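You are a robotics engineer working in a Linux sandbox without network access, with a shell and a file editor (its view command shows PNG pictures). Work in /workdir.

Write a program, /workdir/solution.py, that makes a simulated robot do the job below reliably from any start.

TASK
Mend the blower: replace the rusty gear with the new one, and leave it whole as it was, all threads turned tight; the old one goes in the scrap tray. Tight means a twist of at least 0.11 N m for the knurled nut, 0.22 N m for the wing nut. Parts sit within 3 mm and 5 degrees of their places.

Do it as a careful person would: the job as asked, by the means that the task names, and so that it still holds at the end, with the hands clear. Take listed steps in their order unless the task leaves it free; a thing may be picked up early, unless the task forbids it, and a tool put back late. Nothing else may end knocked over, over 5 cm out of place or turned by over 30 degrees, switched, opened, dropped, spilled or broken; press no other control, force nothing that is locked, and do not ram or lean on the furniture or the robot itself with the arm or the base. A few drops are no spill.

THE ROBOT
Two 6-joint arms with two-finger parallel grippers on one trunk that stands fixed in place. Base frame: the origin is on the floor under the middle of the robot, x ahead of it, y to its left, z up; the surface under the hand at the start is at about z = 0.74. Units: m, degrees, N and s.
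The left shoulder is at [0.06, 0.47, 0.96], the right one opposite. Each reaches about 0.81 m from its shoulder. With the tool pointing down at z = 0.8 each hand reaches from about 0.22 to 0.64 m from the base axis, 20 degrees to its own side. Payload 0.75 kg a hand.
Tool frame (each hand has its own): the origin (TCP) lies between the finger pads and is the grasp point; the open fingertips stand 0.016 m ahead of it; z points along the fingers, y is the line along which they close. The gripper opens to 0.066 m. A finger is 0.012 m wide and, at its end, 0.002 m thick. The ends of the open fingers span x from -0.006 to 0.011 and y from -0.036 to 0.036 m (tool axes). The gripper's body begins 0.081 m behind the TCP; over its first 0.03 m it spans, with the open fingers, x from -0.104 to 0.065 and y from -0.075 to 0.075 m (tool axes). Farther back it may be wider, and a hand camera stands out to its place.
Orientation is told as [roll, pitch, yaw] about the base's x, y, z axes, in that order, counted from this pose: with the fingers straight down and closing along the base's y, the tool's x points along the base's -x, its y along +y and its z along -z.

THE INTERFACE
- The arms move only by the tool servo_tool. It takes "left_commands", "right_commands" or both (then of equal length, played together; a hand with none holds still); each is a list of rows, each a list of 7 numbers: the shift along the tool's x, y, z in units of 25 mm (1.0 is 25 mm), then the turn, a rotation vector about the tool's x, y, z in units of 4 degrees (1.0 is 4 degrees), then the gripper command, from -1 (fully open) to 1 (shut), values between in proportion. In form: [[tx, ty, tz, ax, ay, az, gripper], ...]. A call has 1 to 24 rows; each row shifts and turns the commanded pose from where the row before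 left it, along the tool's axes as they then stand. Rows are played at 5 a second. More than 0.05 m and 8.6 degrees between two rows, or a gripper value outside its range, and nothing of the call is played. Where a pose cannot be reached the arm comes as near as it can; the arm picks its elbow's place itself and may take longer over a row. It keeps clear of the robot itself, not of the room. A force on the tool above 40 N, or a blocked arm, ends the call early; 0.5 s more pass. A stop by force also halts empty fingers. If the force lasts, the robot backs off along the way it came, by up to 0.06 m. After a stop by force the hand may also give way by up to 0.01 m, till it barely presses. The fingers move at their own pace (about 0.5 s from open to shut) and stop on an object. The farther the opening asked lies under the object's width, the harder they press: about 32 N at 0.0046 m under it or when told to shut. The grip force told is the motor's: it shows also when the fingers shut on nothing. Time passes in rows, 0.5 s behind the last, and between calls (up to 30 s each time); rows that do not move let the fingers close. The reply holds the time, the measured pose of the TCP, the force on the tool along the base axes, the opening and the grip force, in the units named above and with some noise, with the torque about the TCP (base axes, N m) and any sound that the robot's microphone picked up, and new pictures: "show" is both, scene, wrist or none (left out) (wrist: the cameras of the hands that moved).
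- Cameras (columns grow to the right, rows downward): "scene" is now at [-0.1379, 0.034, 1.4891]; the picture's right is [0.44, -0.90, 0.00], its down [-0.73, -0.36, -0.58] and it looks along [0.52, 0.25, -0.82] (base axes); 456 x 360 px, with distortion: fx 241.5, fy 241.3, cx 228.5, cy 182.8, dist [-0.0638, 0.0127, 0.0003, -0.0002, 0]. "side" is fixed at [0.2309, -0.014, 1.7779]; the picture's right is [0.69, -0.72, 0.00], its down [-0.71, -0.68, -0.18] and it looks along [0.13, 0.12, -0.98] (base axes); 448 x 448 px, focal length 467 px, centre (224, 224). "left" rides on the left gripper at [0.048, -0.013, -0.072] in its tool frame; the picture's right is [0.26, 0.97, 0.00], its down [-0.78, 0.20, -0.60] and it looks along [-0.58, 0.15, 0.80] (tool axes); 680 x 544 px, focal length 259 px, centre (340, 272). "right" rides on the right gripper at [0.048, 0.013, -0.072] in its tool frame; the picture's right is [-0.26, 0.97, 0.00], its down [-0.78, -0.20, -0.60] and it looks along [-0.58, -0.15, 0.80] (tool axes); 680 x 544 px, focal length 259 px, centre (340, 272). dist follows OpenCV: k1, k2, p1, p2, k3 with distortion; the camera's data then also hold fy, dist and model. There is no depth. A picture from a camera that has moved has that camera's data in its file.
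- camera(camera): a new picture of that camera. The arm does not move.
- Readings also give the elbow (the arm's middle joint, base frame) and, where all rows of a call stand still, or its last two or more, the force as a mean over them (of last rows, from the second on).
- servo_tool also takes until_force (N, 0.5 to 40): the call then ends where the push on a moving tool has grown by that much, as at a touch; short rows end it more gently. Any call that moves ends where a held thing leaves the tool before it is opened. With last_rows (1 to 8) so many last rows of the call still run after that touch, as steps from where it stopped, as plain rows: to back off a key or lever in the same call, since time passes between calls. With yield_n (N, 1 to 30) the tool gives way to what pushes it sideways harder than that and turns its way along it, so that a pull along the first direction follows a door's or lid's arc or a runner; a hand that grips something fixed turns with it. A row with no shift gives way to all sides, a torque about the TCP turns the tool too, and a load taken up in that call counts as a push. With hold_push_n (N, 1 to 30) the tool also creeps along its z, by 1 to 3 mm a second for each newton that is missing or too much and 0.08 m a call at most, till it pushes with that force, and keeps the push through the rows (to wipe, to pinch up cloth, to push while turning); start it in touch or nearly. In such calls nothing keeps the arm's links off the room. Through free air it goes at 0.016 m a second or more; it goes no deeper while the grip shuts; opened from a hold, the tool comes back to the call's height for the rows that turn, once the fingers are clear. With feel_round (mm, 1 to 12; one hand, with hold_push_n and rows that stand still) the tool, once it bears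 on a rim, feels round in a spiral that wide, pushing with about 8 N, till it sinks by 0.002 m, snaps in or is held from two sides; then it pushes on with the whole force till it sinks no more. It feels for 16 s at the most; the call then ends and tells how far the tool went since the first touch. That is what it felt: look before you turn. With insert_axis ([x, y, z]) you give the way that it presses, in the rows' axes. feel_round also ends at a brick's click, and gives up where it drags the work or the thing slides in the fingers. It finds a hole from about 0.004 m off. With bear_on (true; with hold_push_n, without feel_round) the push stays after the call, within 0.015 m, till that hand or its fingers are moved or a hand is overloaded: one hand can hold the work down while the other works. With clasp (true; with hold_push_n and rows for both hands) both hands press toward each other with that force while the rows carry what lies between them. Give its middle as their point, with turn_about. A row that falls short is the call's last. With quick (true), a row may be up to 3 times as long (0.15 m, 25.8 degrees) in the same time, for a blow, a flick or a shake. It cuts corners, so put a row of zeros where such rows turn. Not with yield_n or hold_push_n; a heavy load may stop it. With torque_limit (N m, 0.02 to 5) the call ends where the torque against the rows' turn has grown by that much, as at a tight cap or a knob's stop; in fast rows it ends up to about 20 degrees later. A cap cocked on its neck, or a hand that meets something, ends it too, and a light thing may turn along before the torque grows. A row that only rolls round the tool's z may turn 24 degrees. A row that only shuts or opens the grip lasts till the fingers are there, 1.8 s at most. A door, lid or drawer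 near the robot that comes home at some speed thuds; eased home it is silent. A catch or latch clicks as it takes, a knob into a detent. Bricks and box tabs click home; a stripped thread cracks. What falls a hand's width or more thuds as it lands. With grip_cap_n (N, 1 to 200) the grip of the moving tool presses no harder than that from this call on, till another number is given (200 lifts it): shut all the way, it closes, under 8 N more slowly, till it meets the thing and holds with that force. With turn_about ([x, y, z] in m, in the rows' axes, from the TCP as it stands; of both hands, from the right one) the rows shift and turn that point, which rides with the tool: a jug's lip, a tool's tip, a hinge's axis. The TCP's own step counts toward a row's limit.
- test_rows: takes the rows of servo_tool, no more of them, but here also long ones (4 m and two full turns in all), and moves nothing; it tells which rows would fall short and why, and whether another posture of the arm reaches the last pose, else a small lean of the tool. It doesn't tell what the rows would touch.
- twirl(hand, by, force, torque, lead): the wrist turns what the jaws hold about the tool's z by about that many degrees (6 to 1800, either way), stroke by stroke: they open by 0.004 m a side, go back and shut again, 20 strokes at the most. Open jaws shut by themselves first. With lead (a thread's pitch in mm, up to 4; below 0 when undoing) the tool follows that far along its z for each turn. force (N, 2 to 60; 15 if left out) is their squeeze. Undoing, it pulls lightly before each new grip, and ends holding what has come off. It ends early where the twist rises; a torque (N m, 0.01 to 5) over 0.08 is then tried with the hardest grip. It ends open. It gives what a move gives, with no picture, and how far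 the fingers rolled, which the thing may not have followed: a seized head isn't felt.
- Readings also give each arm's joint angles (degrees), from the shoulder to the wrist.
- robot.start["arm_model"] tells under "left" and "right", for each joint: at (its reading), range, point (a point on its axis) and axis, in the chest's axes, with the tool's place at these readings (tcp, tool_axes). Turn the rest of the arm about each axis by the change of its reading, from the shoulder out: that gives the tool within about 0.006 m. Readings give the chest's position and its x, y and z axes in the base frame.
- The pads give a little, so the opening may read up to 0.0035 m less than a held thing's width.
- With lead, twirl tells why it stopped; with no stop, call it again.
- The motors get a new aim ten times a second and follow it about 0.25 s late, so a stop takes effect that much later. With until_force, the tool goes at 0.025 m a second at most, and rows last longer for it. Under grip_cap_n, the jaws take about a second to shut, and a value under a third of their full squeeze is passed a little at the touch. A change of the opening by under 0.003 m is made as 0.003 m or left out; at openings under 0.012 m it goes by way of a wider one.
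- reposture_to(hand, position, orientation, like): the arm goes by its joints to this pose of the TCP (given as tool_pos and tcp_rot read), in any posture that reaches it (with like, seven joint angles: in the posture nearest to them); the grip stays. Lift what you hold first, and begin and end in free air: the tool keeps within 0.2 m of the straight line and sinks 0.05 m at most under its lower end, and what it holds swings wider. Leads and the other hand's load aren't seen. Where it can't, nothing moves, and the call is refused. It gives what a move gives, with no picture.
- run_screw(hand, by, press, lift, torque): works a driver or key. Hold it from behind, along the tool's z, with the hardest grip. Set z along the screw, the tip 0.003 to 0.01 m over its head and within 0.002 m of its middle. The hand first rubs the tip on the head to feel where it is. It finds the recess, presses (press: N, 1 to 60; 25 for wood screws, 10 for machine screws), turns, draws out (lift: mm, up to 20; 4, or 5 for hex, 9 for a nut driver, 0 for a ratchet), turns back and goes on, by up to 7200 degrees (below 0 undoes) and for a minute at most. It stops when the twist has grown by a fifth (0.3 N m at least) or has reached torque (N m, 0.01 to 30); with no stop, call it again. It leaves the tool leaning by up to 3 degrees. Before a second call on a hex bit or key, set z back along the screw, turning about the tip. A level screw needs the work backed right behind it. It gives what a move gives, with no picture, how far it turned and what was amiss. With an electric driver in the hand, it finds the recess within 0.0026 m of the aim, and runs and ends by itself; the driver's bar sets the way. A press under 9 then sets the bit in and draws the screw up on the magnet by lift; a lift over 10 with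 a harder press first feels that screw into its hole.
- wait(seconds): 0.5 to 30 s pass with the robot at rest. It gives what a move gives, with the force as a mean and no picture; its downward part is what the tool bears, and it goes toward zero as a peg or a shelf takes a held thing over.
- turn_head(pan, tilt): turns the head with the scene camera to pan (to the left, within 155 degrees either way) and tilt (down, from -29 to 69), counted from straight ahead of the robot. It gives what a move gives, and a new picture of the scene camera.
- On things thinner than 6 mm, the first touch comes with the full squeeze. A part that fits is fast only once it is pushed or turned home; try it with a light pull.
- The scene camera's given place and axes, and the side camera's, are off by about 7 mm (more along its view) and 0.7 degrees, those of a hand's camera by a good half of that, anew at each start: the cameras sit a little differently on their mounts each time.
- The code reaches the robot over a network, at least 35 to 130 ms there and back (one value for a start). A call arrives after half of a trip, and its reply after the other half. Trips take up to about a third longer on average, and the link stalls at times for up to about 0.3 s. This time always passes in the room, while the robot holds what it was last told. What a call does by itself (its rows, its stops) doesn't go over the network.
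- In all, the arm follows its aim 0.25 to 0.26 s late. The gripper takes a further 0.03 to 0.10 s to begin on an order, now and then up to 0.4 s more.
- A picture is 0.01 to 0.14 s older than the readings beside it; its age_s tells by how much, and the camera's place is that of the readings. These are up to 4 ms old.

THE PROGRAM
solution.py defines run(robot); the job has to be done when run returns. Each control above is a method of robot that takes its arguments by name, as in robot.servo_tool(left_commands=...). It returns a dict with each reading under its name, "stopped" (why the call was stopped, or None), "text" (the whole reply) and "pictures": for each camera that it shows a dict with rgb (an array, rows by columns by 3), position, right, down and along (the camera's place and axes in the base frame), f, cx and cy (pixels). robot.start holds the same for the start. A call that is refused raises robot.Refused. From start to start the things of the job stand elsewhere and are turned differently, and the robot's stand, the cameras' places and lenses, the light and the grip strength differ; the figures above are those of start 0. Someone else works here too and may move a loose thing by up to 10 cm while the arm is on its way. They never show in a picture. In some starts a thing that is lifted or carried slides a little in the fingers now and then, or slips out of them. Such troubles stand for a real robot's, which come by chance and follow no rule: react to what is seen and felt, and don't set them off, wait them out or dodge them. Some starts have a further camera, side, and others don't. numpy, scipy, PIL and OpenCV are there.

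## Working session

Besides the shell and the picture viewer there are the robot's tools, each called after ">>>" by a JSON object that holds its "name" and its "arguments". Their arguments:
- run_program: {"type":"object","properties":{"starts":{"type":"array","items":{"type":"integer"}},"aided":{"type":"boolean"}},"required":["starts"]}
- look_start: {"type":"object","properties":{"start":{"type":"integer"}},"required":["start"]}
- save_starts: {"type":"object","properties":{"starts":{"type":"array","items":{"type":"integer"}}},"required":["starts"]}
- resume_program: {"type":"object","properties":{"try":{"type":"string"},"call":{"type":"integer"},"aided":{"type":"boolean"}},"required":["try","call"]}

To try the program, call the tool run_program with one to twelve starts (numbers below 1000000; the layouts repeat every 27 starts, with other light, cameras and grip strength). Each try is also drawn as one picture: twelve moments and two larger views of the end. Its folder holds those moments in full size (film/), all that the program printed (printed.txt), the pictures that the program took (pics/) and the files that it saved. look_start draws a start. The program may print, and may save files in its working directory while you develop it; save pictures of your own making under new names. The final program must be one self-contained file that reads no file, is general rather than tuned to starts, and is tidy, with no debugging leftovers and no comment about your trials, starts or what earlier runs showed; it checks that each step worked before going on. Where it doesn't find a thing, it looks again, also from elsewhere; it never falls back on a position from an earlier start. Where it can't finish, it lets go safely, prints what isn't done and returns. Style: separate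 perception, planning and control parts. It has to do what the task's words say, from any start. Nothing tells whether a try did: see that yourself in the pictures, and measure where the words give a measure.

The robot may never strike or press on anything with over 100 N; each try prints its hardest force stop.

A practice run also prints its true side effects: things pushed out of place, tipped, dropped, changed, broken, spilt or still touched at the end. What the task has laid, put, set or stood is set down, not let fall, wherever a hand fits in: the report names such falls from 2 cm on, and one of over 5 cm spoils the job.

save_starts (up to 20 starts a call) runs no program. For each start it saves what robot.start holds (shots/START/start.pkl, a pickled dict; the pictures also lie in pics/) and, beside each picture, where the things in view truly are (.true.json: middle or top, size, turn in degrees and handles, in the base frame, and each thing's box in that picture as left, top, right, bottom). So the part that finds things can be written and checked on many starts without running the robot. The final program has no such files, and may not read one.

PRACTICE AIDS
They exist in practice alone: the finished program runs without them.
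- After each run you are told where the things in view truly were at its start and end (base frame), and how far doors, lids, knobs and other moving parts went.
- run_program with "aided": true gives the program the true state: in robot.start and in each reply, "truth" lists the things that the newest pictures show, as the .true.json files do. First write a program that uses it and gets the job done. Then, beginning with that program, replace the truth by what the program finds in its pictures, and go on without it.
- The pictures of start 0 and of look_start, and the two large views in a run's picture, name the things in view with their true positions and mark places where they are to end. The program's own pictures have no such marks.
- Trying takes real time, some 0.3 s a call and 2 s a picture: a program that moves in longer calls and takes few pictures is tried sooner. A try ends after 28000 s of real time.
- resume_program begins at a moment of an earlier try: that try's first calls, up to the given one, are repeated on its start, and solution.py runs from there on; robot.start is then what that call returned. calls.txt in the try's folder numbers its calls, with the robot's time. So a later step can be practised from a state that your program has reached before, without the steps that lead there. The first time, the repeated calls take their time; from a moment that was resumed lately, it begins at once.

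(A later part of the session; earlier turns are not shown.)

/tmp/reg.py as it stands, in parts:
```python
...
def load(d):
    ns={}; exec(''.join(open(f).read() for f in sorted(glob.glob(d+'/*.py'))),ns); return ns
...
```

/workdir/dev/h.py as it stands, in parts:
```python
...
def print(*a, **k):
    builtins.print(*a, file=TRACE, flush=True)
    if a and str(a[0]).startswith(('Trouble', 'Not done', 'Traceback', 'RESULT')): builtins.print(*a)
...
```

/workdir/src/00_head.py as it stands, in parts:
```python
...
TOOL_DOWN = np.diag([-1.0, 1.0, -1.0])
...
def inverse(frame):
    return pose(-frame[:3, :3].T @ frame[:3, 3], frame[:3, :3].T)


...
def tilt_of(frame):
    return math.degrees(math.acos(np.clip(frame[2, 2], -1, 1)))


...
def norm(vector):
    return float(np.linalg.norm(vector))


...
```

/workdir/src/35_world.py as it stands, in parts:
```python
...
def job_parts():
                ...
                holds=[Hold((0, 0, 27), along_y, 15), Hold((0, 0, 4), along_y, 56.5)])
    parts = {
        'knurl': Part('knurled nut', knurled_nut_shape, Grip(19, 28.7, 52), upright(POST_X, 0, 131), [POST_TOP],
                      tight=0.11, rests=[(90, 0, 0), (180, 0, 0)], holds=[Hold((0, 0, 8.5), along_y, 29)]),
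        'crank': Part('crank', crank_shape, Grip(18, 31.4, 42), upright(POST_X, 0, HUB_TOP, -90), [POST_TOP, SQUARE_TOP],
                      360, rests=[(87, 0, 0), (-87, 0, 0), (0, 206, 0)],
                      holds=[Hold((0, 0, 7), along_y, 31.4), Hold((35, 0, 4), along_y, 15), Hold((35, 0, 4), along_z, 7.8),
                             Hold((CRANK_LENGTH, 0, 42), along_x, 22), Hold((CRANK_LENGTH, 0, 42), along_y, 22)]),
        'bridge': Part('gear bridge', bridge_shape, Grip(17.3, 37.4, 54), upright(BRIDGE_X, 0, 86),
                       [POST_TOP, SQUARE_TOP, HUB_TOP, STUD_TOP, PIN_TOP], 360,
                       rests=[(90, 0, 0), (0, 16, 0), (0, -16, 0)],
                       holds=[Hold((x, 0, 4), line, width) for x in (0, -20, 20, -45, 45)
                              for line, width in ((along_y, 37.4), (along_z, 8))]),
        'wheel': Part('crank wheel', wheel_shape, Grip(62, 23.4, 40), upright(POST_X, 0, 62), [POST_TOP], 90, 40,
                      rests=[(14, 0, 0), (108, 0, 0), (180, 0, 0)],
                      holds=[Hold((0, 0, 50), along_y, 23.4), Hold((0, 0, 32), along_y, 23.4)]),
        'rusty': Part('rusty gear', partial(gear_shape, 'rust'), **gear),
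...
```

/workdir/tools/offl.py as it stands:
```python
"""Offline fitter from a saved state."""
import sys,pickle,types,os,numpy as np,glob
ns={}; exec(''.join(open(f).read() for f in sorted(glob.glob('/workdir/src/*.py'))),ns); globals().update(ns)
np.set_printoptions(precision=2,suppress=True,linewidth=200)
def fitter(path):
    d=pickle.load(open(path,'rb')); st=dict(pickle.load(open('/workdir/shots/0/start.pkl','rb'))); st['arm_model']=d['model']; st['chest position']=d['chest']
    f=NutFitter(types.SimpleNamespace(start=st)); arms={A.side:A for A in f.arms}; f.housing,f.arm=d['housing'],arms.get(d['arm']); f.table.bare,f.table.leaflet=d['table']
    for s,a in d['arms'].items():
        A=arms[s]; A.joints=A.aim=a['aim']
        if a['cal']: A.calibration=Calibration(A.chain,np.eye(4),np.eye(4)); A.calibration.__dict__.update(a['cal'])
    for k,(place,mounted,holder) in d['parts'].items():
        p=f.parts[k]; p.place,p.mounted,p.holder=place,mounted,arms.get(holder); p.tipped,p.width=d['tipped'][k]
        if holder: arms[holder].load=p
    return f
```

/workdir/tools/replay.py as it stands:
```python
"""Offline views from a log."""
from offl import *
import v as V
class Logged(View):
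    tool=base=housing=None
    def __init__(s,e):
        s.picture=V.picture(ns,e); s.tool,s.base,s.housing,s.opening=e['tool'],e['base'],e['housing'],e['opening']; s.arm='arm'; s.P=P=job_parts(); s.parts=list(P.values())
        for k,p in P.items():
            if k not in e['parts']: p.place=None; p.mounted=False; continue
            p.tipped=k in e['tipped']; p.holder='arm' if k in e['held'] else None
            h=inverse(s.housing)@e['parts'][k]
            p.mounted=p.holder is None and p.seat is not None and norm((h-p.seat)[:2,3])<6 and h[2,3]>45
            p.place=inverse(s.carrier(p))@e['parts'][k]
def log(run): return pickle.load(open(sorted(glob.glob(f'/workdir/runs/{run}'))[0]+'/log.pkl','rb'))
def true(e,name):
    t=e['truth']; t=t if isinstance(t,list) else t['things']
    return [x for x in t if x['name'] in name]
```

View /workdir/out/b.png

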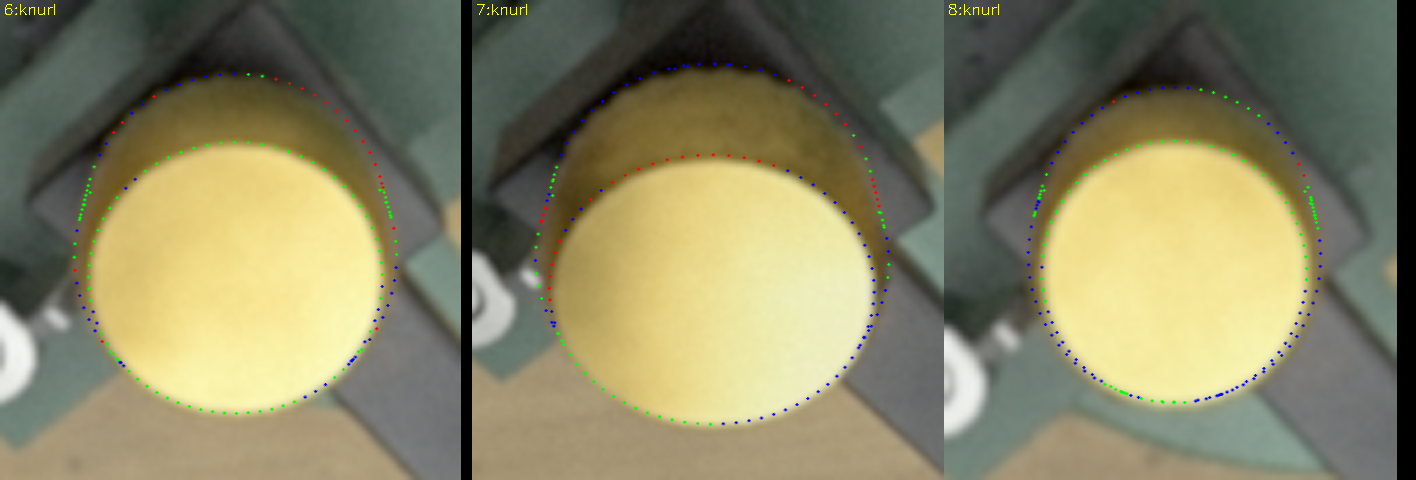

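View /workdir/out/a.png

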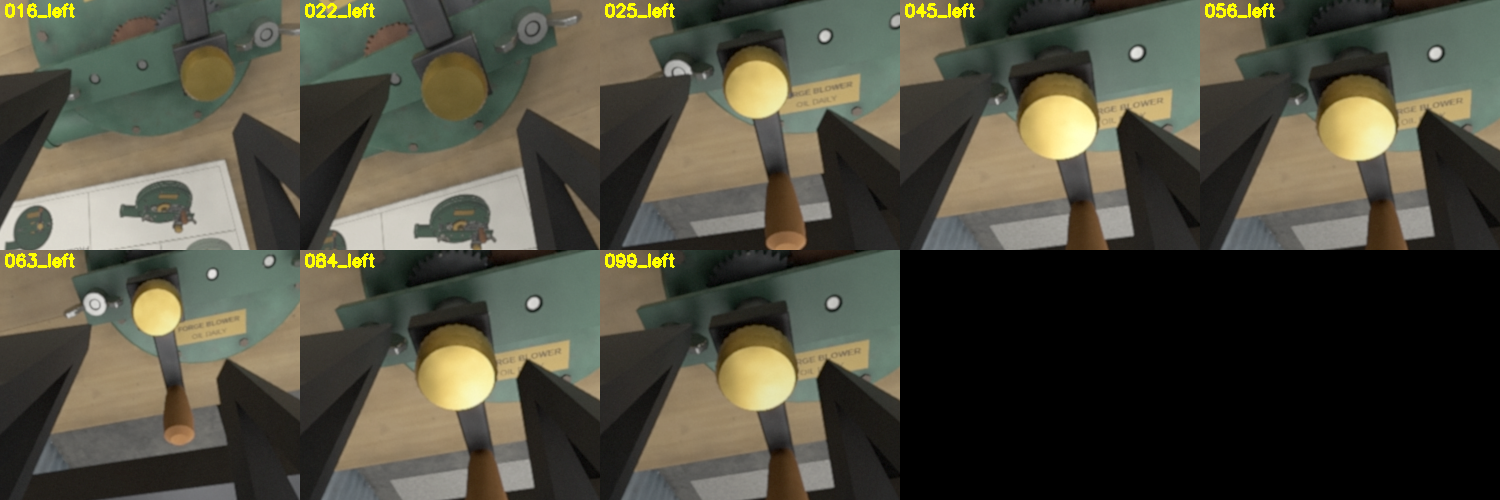

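```bash
cd /workdir && export PYTHONPATH=tools:$PYTHONPATH && grep -h REJECTED runs/06[57]_*/trace.txt | grep -v held | awk '{$1=""; print}' | cut -c1-150; cat > /tmp/sw.py <<'E'
from replay import *
import collections
D=collections.defaultdict(list)
for run in sorted(glob.glob('runs/06[57]_*')):
    L=pickle.load(open(run+'/log.pkl','rb')); m={}
    for e in L:
        for k in e['held']:
            h=inverse(e['housing'])@e['parts'][k]; P=job_parts.cache[k] if hasattr(job_parts,'cache') else None
            if P is None: job_parts.cache=job_parts(); P=job_parts.cache[k]
            if norm((h-P.seat)[:2,3])<6 and e['call']>600 and k!='rusty':
                m[k]=max(m.get(k,0),tilt_of(TOOL_DOWN@(inverse(e['tool'])@e['parts'][k])[:3,:3]))
    for k,v in m.items(): D[k].append(round(v,1))
    del L
for k,v in D.items(): print(k,sorted(v))
E
python /tmp/sw.py; grep -h -E "rusty gear (REJECTED )?sup" runs/06[57]_*/trace.txt | grep -E " 5[0-9]\.[0-9 ]\] yaw" | awk '{for(i=1;i<=NF;i++){if($i=="sup")s=$(i+1); if($i=="col")c=$(i+1)}; printf "%s/%s ", s,c}'
```

```text
 crank REJECTED sup 0.33 len 323 col 0.49 d [ 0.6 0.1 -0.8] [-0.3 3.7 -0.3] at [-39.6 0.3 120.2] yaw -90.4 tilt 3.7
 crank REJECTED sup 0.33 len 323 col 0.49 d [ 0.6 0.1 -0.8] [-0.3 3.7 -0.3] at [-39.6 0.3 120.2] yaw -90.4 tilt 3.7
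 crank REJECTED sup 0.34 len 336 col 0.51 d [-0.2 0.1 -0.2] [ 0.2 7.5 -0.1] at [-39.4 1.3 121.2] yaw -90.3 tilt 7.5
 crank REJECTED sup 0.33 len 337 col 0.49 d [ 0.5 -0. -0.6] [-0.6 4.4 -0.1] at [-39.6 0.6 120.8] yaw -90.4 tilt 4.5
 crank REJECTED sup 0.31 len 309 col 0.49 d [-0.1 -0. -0.3] [ 0.2 7.7 -0. ] at [-39.6 1.4 121.4] yaw -90.3 tilt 7.7
 crank REJECTED sup 0.29 len 288 col 0.49 d [ 0.5 -0.1 -0.8] [-0.1 5.8 -0.1] at [-39.6 0.8 120.9] yaw -90.4 tilt 5.8
 crank REJECTED sup 0.33 len 321 col 0.52 d [-0.1 0. -0.4] [ 0.3 7.8 -0. ] at [-39.6 1.6 121.6] yaw -90.3 tilt 7.8
 crank REJECTED sup 0.30 len 300 col 0.52 d [ 0.6 0. -0.9] [ 0. 6.3 -0.1] at [-39.6 0.9 121. ] yaw -90.3 tilt 6.3
 crank REJECTED sup 0.31 len 309 col 0.50 d [-0.1 0. -0.4] [ 0.1 8. -0. ] at [-39.5 1.7 121.8] yaw -90.3 tilt 8.0
 crank REJECTED sup 0.29 len 292 col 0.51 d [ 0.7 0. -0.9] [-0.1 6.3 -0.1] at [-39.6 1. 121.1] yaw -90.4 tilt 6.3
 crank REJECTED sup 0.33 len 321 col 0.49 d [-0.2 0.1 -0.3] [-0.1 8.3 -0.3] at [-39.5 2. 122.2] yaw -90.4 tilt 8.3
 crank REJECTED sup 0.30 len 298 col 0.50 d [ 0.7 -0. -1.2] [-0.8 5.7 -0.1] at [-39.7 1.1 121.2] yaw -90.3 tilt 5.8
 crank REJECTED sup 0.28 len 273 col 0.50 d [-0.4 -0. -0.3] [0.4 8.4 0.2] at [-39.7 2.2 122.5] yaw -90.1 tilt 8.4
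 crank REJECTED sup 0.27 len 270 col 0.49 d [ 0.7 0.1 -1.2] [-0.4 5. -0.2] at [-39.6 1.2 121.4] yaw -90.4 tilt 5.0
 new gear REJECTED sup 0.09 len 30 col 0.62 d [-24.3 -22.3 3.2] [ 0. -0. -0.1] at [-248.9 -7.6 3. ] yaw 81.6 tilt 0.0
 new gear REJECTED sup 0.03 len 12 col -0.05 d [ 0.2 -0.2 0.1] [-0. 0. 0.5] at [-247. -11.4 0.1] yaw 75.6 tilt 0.0
 new gear REJECTED sup 0.10 len 24 col 0.23 d [-22.4 -25.6 1.7] [ 0. 0. -3.2] at [-229.7 -40.8 1.6] yaw 71.9 tilt 0.0
 crank wheel REJECTED sup 0.00 len 0 col -0.07 d [ 0. -0. 0.] [0. 0. 3.] at [-394.6 -284.3 -0.5] yaw 65.9 tilt 0.0
 crank wheel REJECTED sup 0.00 len 0 col 0.01 d [-0. -0. 0.] [ 0. -0. -0.1] at [-394.6 -284.3 -0.5] yaw 62.7 tilt 0.0
 knurled nut REJECTED sup 0.31 len 116 col 0.52 d [-0. -0.1 -0. ] [ 0. -0. 0.] at [-40.1 -0.1 132.3] yaw -21.1 tilt 0.0
 crank wheel REJECTED sup 0.00 len 0 col 0.00 d [-0. 0. -0.] [-0. -0. -0.] at [-278. 59.3 1.4] yaw 28.9 tilt 0.0
 crank wheel REJECTED sup 0.09 len 37 col 0.02 d [23.9 -3.7 2.6] [ 0. -0. -2.9] at [-254.9 66.4 4. ] yaw 26.0 tilt 0.0
 inner wing nut REJECTED sup 0.45 len 209 col 0.28 d [-0. 0.3 -0.5] [ 0.7 0. -0.3] at [-147.5 13.9 -0.4] yaw -140.9 tilt 0.7
 new gear REJECTED sup 0.00 len 0 col 0.01 d [ 0. -0. -0.] [ 0. 0. -0.1] at [-241.9 -36.8 1.4] yaw 67.1 tilt 0.0
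 new gear REJECTED sup 0.00 len 0 col 0.01 d [ 0. -0. 0.] [ 0. 0. -0.] at [-241.9 -36.8 1.4] yaw 67.2 tilt 0.0
 crank wheel REJECTED sup 0.00 len 0 col -0.00 d [-0. -0. -0.] [0. 0. 0.] at [-382.5 14.7 1.4] yaw 40.2 tilt 0.0
 crank wheel REJECTED sup 0.00 len 0 col 0.00 d [-0. -0. 0.] [ 0. -0. 0.] at [-382.5 14.7 1.4] yaw 40.2 tilt 0.0
new [0.3, 0.3, 0.4, 0.4, 0.4, 0.4, 0.5, 0.5, 0.5, 0.5, 0.6, 0.6, 0.8, 0.8, 1.0, 1.1, 1.1, 1.1, 1.4, 1.8, 17.4]
wheel [0.3, 0.4, 0.7, 0.7, 0.7, 0.8, 0.8, 0.9, 1.1, 1.1, 1.2, 1.3, 1.4, 1.6, 1.6, 1.8, 1.9, 1.9, 1.9, 2.0, 2.2, 2.3, 3.0, 5.3]
bridge [0.6, 0.9, 0.9, 1.0, 1.2, 1.2, 1.2, 1.3, 1.4, 2.1, 2.7, 2.8, 2.9, 3.0, 4.0, 4.1, 4.8, 4.9, 7.5, 7.6, 9.1, 9.2, 10.9, 15.2]
outer [0.8, 0.8, 0.8, 1.1, 1.1, 1.1, 1.1, 1.2, 1.2, 1.3, 1.4, 1.4, 1.5, 1.6, 1.6, 1.9, 1.9, 2.0, 2.0, 2.5, 2.8, 3.7, 4.1, 7.5]
inner [0.5, 0.6, 0.9, 0.9, 1.0, 1.0, 1.0, 1.1, 1.2, 1.2, 1.2, 1.4, 1.4, 1.6, 1.6, 1.7, 1.8, 2.0, 2.1, 2.5, 2.5, 2.8, 3.4, 4.7]
crank [0.4, 0.5, 0.6, 0.7, 0.7, 0.8, 0.8, 0.9, 1.0, 1.0, 1.1, 1.2, 1.7, 1.9, 2.1, 2.4, 2.6, 2.9, 3.3, 3.4, 3.5, 3.5, 4.1, 7.2]
knurl [0.3, 0.3, 0.4, 0.4, 0.5, 0.5, 0.5, 0.5, 0.5, 0.5, 0.5, 0.6, 0.8, 0.9, 0.9, 0.9, 1.0, 1.0, 1.0, 1.0, 1.0, 15.4, 38.9]
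0.49/0.72 0.51/0.71 0.63/0.74 0.67/0.75 0.60/0.74 0.54/0.75 0.56/0.70 0.62/0.71 0.53/0.70 0.54/0.69 0.63/0.72 0.59/0.71 0.60/0.76 0.56/0.72 0.60/0.75 0.69/0.75 0.67/0.76 0.70/0.78 0.67/0.77 0.73/0.79 0.59/0.72 0.67/0.72 0.59/0.70 0.66/0.70 0.61/0.71 0.66/0.70 0.72/0.78 0.72/0.79 0.55/0.73 0.49/0.73 0.63/0.76 0.52/0.73 0.63/0.73 0.67/0.71 0.69/0.77 0.66/0.79 0.63/0.73 0.68/0.71 0.47/0.72 0.51/0.73 0.67/0.76 0.61/0.75 0.63/0.73 0.69/0.69 0.59/0.71 0.68/0.73 0.59/0.71 0.58/0.66 
```

```bash
cd /workdir && for r in $(grep -l "bridge has swung" runs/06[57]_*/trace.txt); do echo "== $r"; awk '/put_on gear bridge/{p=1} p{print} /swung/{if(p) exit}' $r | grep -v housing | sed -E 's/sup .* at/at/; s/ op [0-9.]+//; s/ Tz.*//; s/sw -?[0-9]+ //; s/gear bridge //; s/\[call.*//' | cut -c1-130 | tail -42; done
```

```text
== runs/065_start32/trace.txt
 put_on 0.0 
   #112 (held) at [ -9.7  -1.4 159.1] yaw 0.2 tilt 0.8
   #113 (held) at [ -8.    0.2 151.6] yaw -0.1 tilt 0.1
 pass_gate 129.6 
    lower True n=4 miss [-0.3 -0.5  0.9  0.1] tool [ -8.6   0.5 149.5] lean 0.5 push -1.9
   #114 (held) at [ -8.3   0.2 132.4] yaw -0.1 tilt 0.2
    lower True n=2 miss [ 0.5 -0.7  0.9  0.1] tool [ -8.8  -0.2 140.9] lean 0.6 push -3.0
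   #115 (held) at [ -8.7  -0.5 123.6] yaw -0.1 tilt 0.4
 pass_gate 118.0 
    lower True n=2 miss [ 0.5 -0.5 -0.6  0.2] tool [ -8.6  -0.3 139.3] lean 0.5 push -2.9
   #116 (held) at [ -8.7  -0.4 122. ] yaw -0.2 tilt 0.2
    settle True n=4 miss [0.1 0.2 1.6 0.2] tool [ -7.8  -0.  137.2] lean 0.3 push -3.1
   #117 (held) at [ -7.8  -0.1 119.9] yaw -0.2 tilt 0.1
    lower True n=5 miss [0.3 0.2 0.8 0.3] tool [ -7.9  -0.2 129.4] lean 0.2 push -1.8
   #118 (held) at [ -7.8  -0.3 113.1] yaw -0.4 tilt 6.1
    lift True tool [ -7.5  -1.4 137.9] lean 0.5 push -12.7
    lower True n=0 miss [ 1.4 -1.4  4.3  0.2] tool [-10.2  -1.  133.6] lean 5.5 push -11.5
   #119 (held) at [ -9.1  -1.1 117.4] yaw -0.2 tilt 1.5
    settle False n=8 miss [ 0.  -1.1 -2.  -0.2] tool [ -9.9   0.3 139.9] lean 6.0 push -12.1
   #120 (held) at [ -8.6  -0.1 123.2] yaw 0.2 tilt 1.0
    settle False n=8 miss [-0.4  0.   2.  -0.1] tool [ -8.7   0.6 136.1] lean 6.0 push -2.8
   #121 (held) at [ -7.4   0.2 119.8] yaw 0.0 tilt 0.9
    lower True n=6 miss [-0.3  0.5  1.4 -0.2] tool [ -8.3   0.4 128. ] lean 6.0 push 1.2
   #122 (held) at [ -7.    0.  111.4] yaw -0.1 tilt 4.2
   #122 (held) at [ -7.3  -0.  111.8] yaw 0.1 tilt 7.8
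    lift True tool [ -8.1  -0.7 137.5] lean 6.0 push -13.0
Trouble: the has swung round in the fingers.
== runs/065_start36/trace.txt
 put_on 0.0 
   #105 (held) at [ -6.1   2.  157.4] yaw -0.5 tilt 0.6
   #106 (held) at [ -5.9   2.2 150.8] yaw -0.5 tilt 0.2
 pass_gate 129.6 
    lower True n=2 miss [ 1.7 -2.8  1.9 -0. ] tool [-10.   -1.4 148.7] lean 3.6 push -2.5
   #107 (held) at [ -9.8  -2.5 131.1] yaw 0.1 tilt 1.7
    settle False n=8 miss [ 0.8 -0.7  1.7  0.3] tool [ -8.3   0.3 148.9] lean 4.2 push -11.9
   #108 (held) at [ -8.6  -1.  131.4] yaw -0.3 tilt 2.2
    settle False n=8 miss [ 1.1 -0.9 -1.3  0.3] tool [ -8.4  -0.1 151.7] lean 4.2 push -10.4
   #109 (held) at [ -8.4  -1.3 134.4] yaw -0.4 tilt 2.3
    settle False n=8 miss [ 0.6 -0.7  1.  -0.3] tool [ -8.3   0.7 149.5] lean 5.0 push -10.3
    lower True n=2 miss [0.3 1.1 2.1 0. ] tool [ -6.6   1.6 139.9] lean 5.1 push -3.8
   #110 (held) at [ -6.6  -0.  122.4] yaw -0.0 tilt 3.1
 pass_gate 118.0 
    lower True n=0 miss [0.7 1.9 5.3 0.4] tool [ -6.1   0.8 133.5] lean 2.7 push -9.9
   #111 (held) at [ -6.    0.2 116.5] yaw -0.6 tilt 1.9
    settle False n=8 miss [ 1.1 -0.8  0.5  0.1] tool [ -8.3  -0.2 138.1] lean 3.9 push -9.5
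   #112 (held) at [ -8.5  -1.4 121.1] yaw -0.2 tilt 3.0
    settle True n=5 miss [-0.1  0.3 -1.2  0.2] tool [ -7.8   1.2 139.8] lean 3.4 push -9.6
   #113 (held) at [ -7.8   0.2 122.5] yaw -0.2 tilt 2.6
    lower True n=4 miss [0.1 1.1 0.7 0.1] tool [ -6.9   1.3 129.5] lean 3.7 push 0.7
   #114 (held) at [ -6.8   0.3 113.1] yaw -0.4 tilt 7.2
    lift True tool [ -6.4   1.3 140. ] lean 3.7 push -12.8
    lower True n=0 miss [0.2 0.3 4.9 0.4] tool [ -8.5   0.5 133.3] lean 5.1 push -11.4
   #115 (held) at [ -7.5  -0.2 116.5] yaw -0.4 tilt 1.6
    settle True n=7 miss [-0.2 -0.2  0.7 -0.3] tool [ -9.2   1.  137.5] lean 5.8 push -7.9
   #116 (held) at [ -7.8   0.1 120.5] yaw 0.3 tilt 2.1
    lower True n=3 miss [ 0.3  1.9 -0.5  0.2] tool [ -7.    1.3 130.2] lean 5.8 push 1.5
   #117 (held) at [ -5.6   0.1 113.8] yaw -0.3 tilt 5.8
    lift True tool [ -7.3   2.3 138.2] lean 5.7 push -11.5
Trouble: the has swung round in the fingers.
== runs/065_start40/trace.txt
 put_on 0.0 
   #112 (held) at [ -6.6  -1.2 160.1] yaw -0.4 tilt 0.5
   #113 (held) at [ -5.2  -0.4 156.1] yaw -0.3 tilt 0.3
 pass_gate 129.6 
    lower True n=4 miss [-0.2 -0.2 -0.1 -0. ] tool [ -7.9   0.2 149.3] lean 0.4 push -2.0
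   #114 (held) at [ -8.3   0.1 133.4] yaw 0.1 tilt 0.4
    lower True n=4 miss [0.8 0.3 1.3 0.1] tool [ -7.   -0.5 139.4] lean 0.4 push -1.9
   #115 (held) at [ -7.5  -0.4 123.2] yaw -0.1 tilt 0.3
 pass_gate 118.0 
    lower True n=1 miss [ 0.5 -0.6  1.8 -0. ] tool [ -7.9  -0.7 135.8] lean 0.5 push -2.5
   #116 (held) at [ -8.1  -0.9 119.8] yaw -0.0 tilt 0.6
    settle False n=8 miss [ 0.5 -0.7  1.5 -0.2] tool [ -7.8  -0.5 136.1] lean 1.1 push -7.4
   #117 (held) at [ -8.3  -0.8 120. ] yaw 0.2 tilt 1.2
    settle False n=8 miss [3.4 2.1 1.6 0.2] tool [ -4.   -1.4 136. ] lean 0.9 push -8.3
   #118 (held) at [ -4.3  -1.6 120.1] yaw -0.2 tilt 1.0
    settle False n=8 miss [ 0.1 -0.5  0.4  0. ] tool [ -8.   -0.1 137.1] lean 0.9 push -7.1
    lower True n=5 miss [0.5 0.6 0.1 0.2] tool [ -6.7   0.1 129. ] lean 0.8 push 2.0
   #119 (held) at [ -7.3  -0.  113.2] yaw 0.0 tilt 5.7
   #119 (held) at [ -7.7  -0.2 112.4] yaw -0.1 tilt 7.7
    lift True tool [ -5.9   0.5 138.6] lean 1.1 push -13.1
    lower True n=0 miss [3.  0.9 3.6 0.6] tool [ -6.   -1.6 134.3] lean 6.3 push -11.4
   #120 (held) at [ -4.6  -2.  117.8] yaw 0.0 tilt 2.8
    settle True n=3 miss [-0.3  0.   1.9  0.1] tool [ -8.8   0.6 136.2] lean 7.0 push -4.4
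   #121 (held) at [ -7.9   0.4 119.6] yaw -0.2 tilt 2.3
    settle False n=8 miss [-0.  -0.2 -1.7  0.1] tool [ -8.7   0.2 139.8] lean 6.8 push -7.1
   #122 (held) at [ -7.5   0.  123.2] yaw -0.2 tilt 2.4
    lower False n=2 miss [-0.3 -0.7 -4.4 -0. ] tool [ -9.3   0.3 133.9] lean 6.9 push 4.5
   #123 (held) at [ -8.4  -0.1 117.3] yaw -0.0 tilt 2.7
    lift True tool [ -6.8  -0.6 139.8] lean 6.9 push -11.8
Trouble: the has swung round in the fingers.
== runs/067_start42/trace.txt
 put_on 0.0 
   #116 (held) at [ -4.6   0.1 164.2] yaw -0.7 tilt 0.7
   #117 (held) at [ -5.1   0.4 156.9] yaw -0.5 tilt 0.1
 pass_gate 129.6 
    lower True n=4 miss [-0.4  0.4  1.  -0.2] tool [ -7.5   0.7 148.7] lean 0.7 push -3.6
   #118 (held) at [ -8.    0.7 132.3] yaw 0.2 tilt 0.1
    settle True n=4 miss [-0.2 -0.1  1.7  0.1] tool [ -7.7   0.3 148. ] lean 0.6 push -2.5
   #119 (held) at [ -8.3  -0.  131.2] yaw -0.1 tilt 0.3
    lower True n=4 miss [2.5 0.9 0.2 0.3] tool [ -5.   -0.9 141.1] lean 0.7 push -2.4
   #120 (held) at [ -5.5  -1.1 124.4] yaw -0.2 tilt 0.5
 pass_gate 118.0 
    lower True n=1 miss [1.5 1.8 0.3 0.2] tool [ -5.1   0.4 137.8] lean 0.6 push -2.3
   #121 (held) at [ -5.5   0.3 121.1] yaw -0.3 tilt 0.2
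    settle True n=5 miss [-0.2  0.1  3.4 -0.1] tool [ -7.6   0.3 134.7] lean 0.6 push -8.9
   #122 (held) at [ -8.3  -0.1 118.3] yaw 0.1 tilt 0.1
    lower True n=4 miss [ 1.5  1.3 -0.7  0.1] tool [ -5.5   0.1 130.3] lean 0.8 push 1.6
   #123 (held) at [ -6.2   0.2 114.2] yaw -0.3 tilt 4.7
    lift True tool [ -5.5   0.8 139.1] lean 0.8 push -12.1
    lower True n=2 miss [ 1.5 -1.4  0.3 -0.2] tool [ -7.8  -1.4 137.4] lean 4.6 push -1.9
   #124 (held) at [ -7.6  -2.1 120.8] yaw -0.1 tilt 3.1
    settle False n=8 miss [-1.4  1.7  2.3 -0. ] tool [ -7.5   2.8 135.4] lean 4.6 push -3.3
   #125 (held) at [ -7.1   2.2 119.5] yaw 0.0 tilt 2.9
    settle False n=8 miss [3.1 1.8 1.7 0.4] tool [ -4.3  -0.  135.9] lean 5.0 push -8.4
   #126 (held) at [ -4.1  -0.7 120. ] yaw -0.4 tilt 3.3
    settle False n=8 miss [-0.5  0.3 -0.5  0.1] tool [ -7.9   1.3 138.1] lean 5.0 push -8.0
    lower True n=5 miss [-1.3 -1.1  2.3 -0. ] tool [ -9.4   1.1 126.8] lean 5.2 push -1.5
   #127 (held) at [ -8.8   0.  110.3] yaw -0.1 tilt 5.6
Trouble: the has swung round in the fingers.
```

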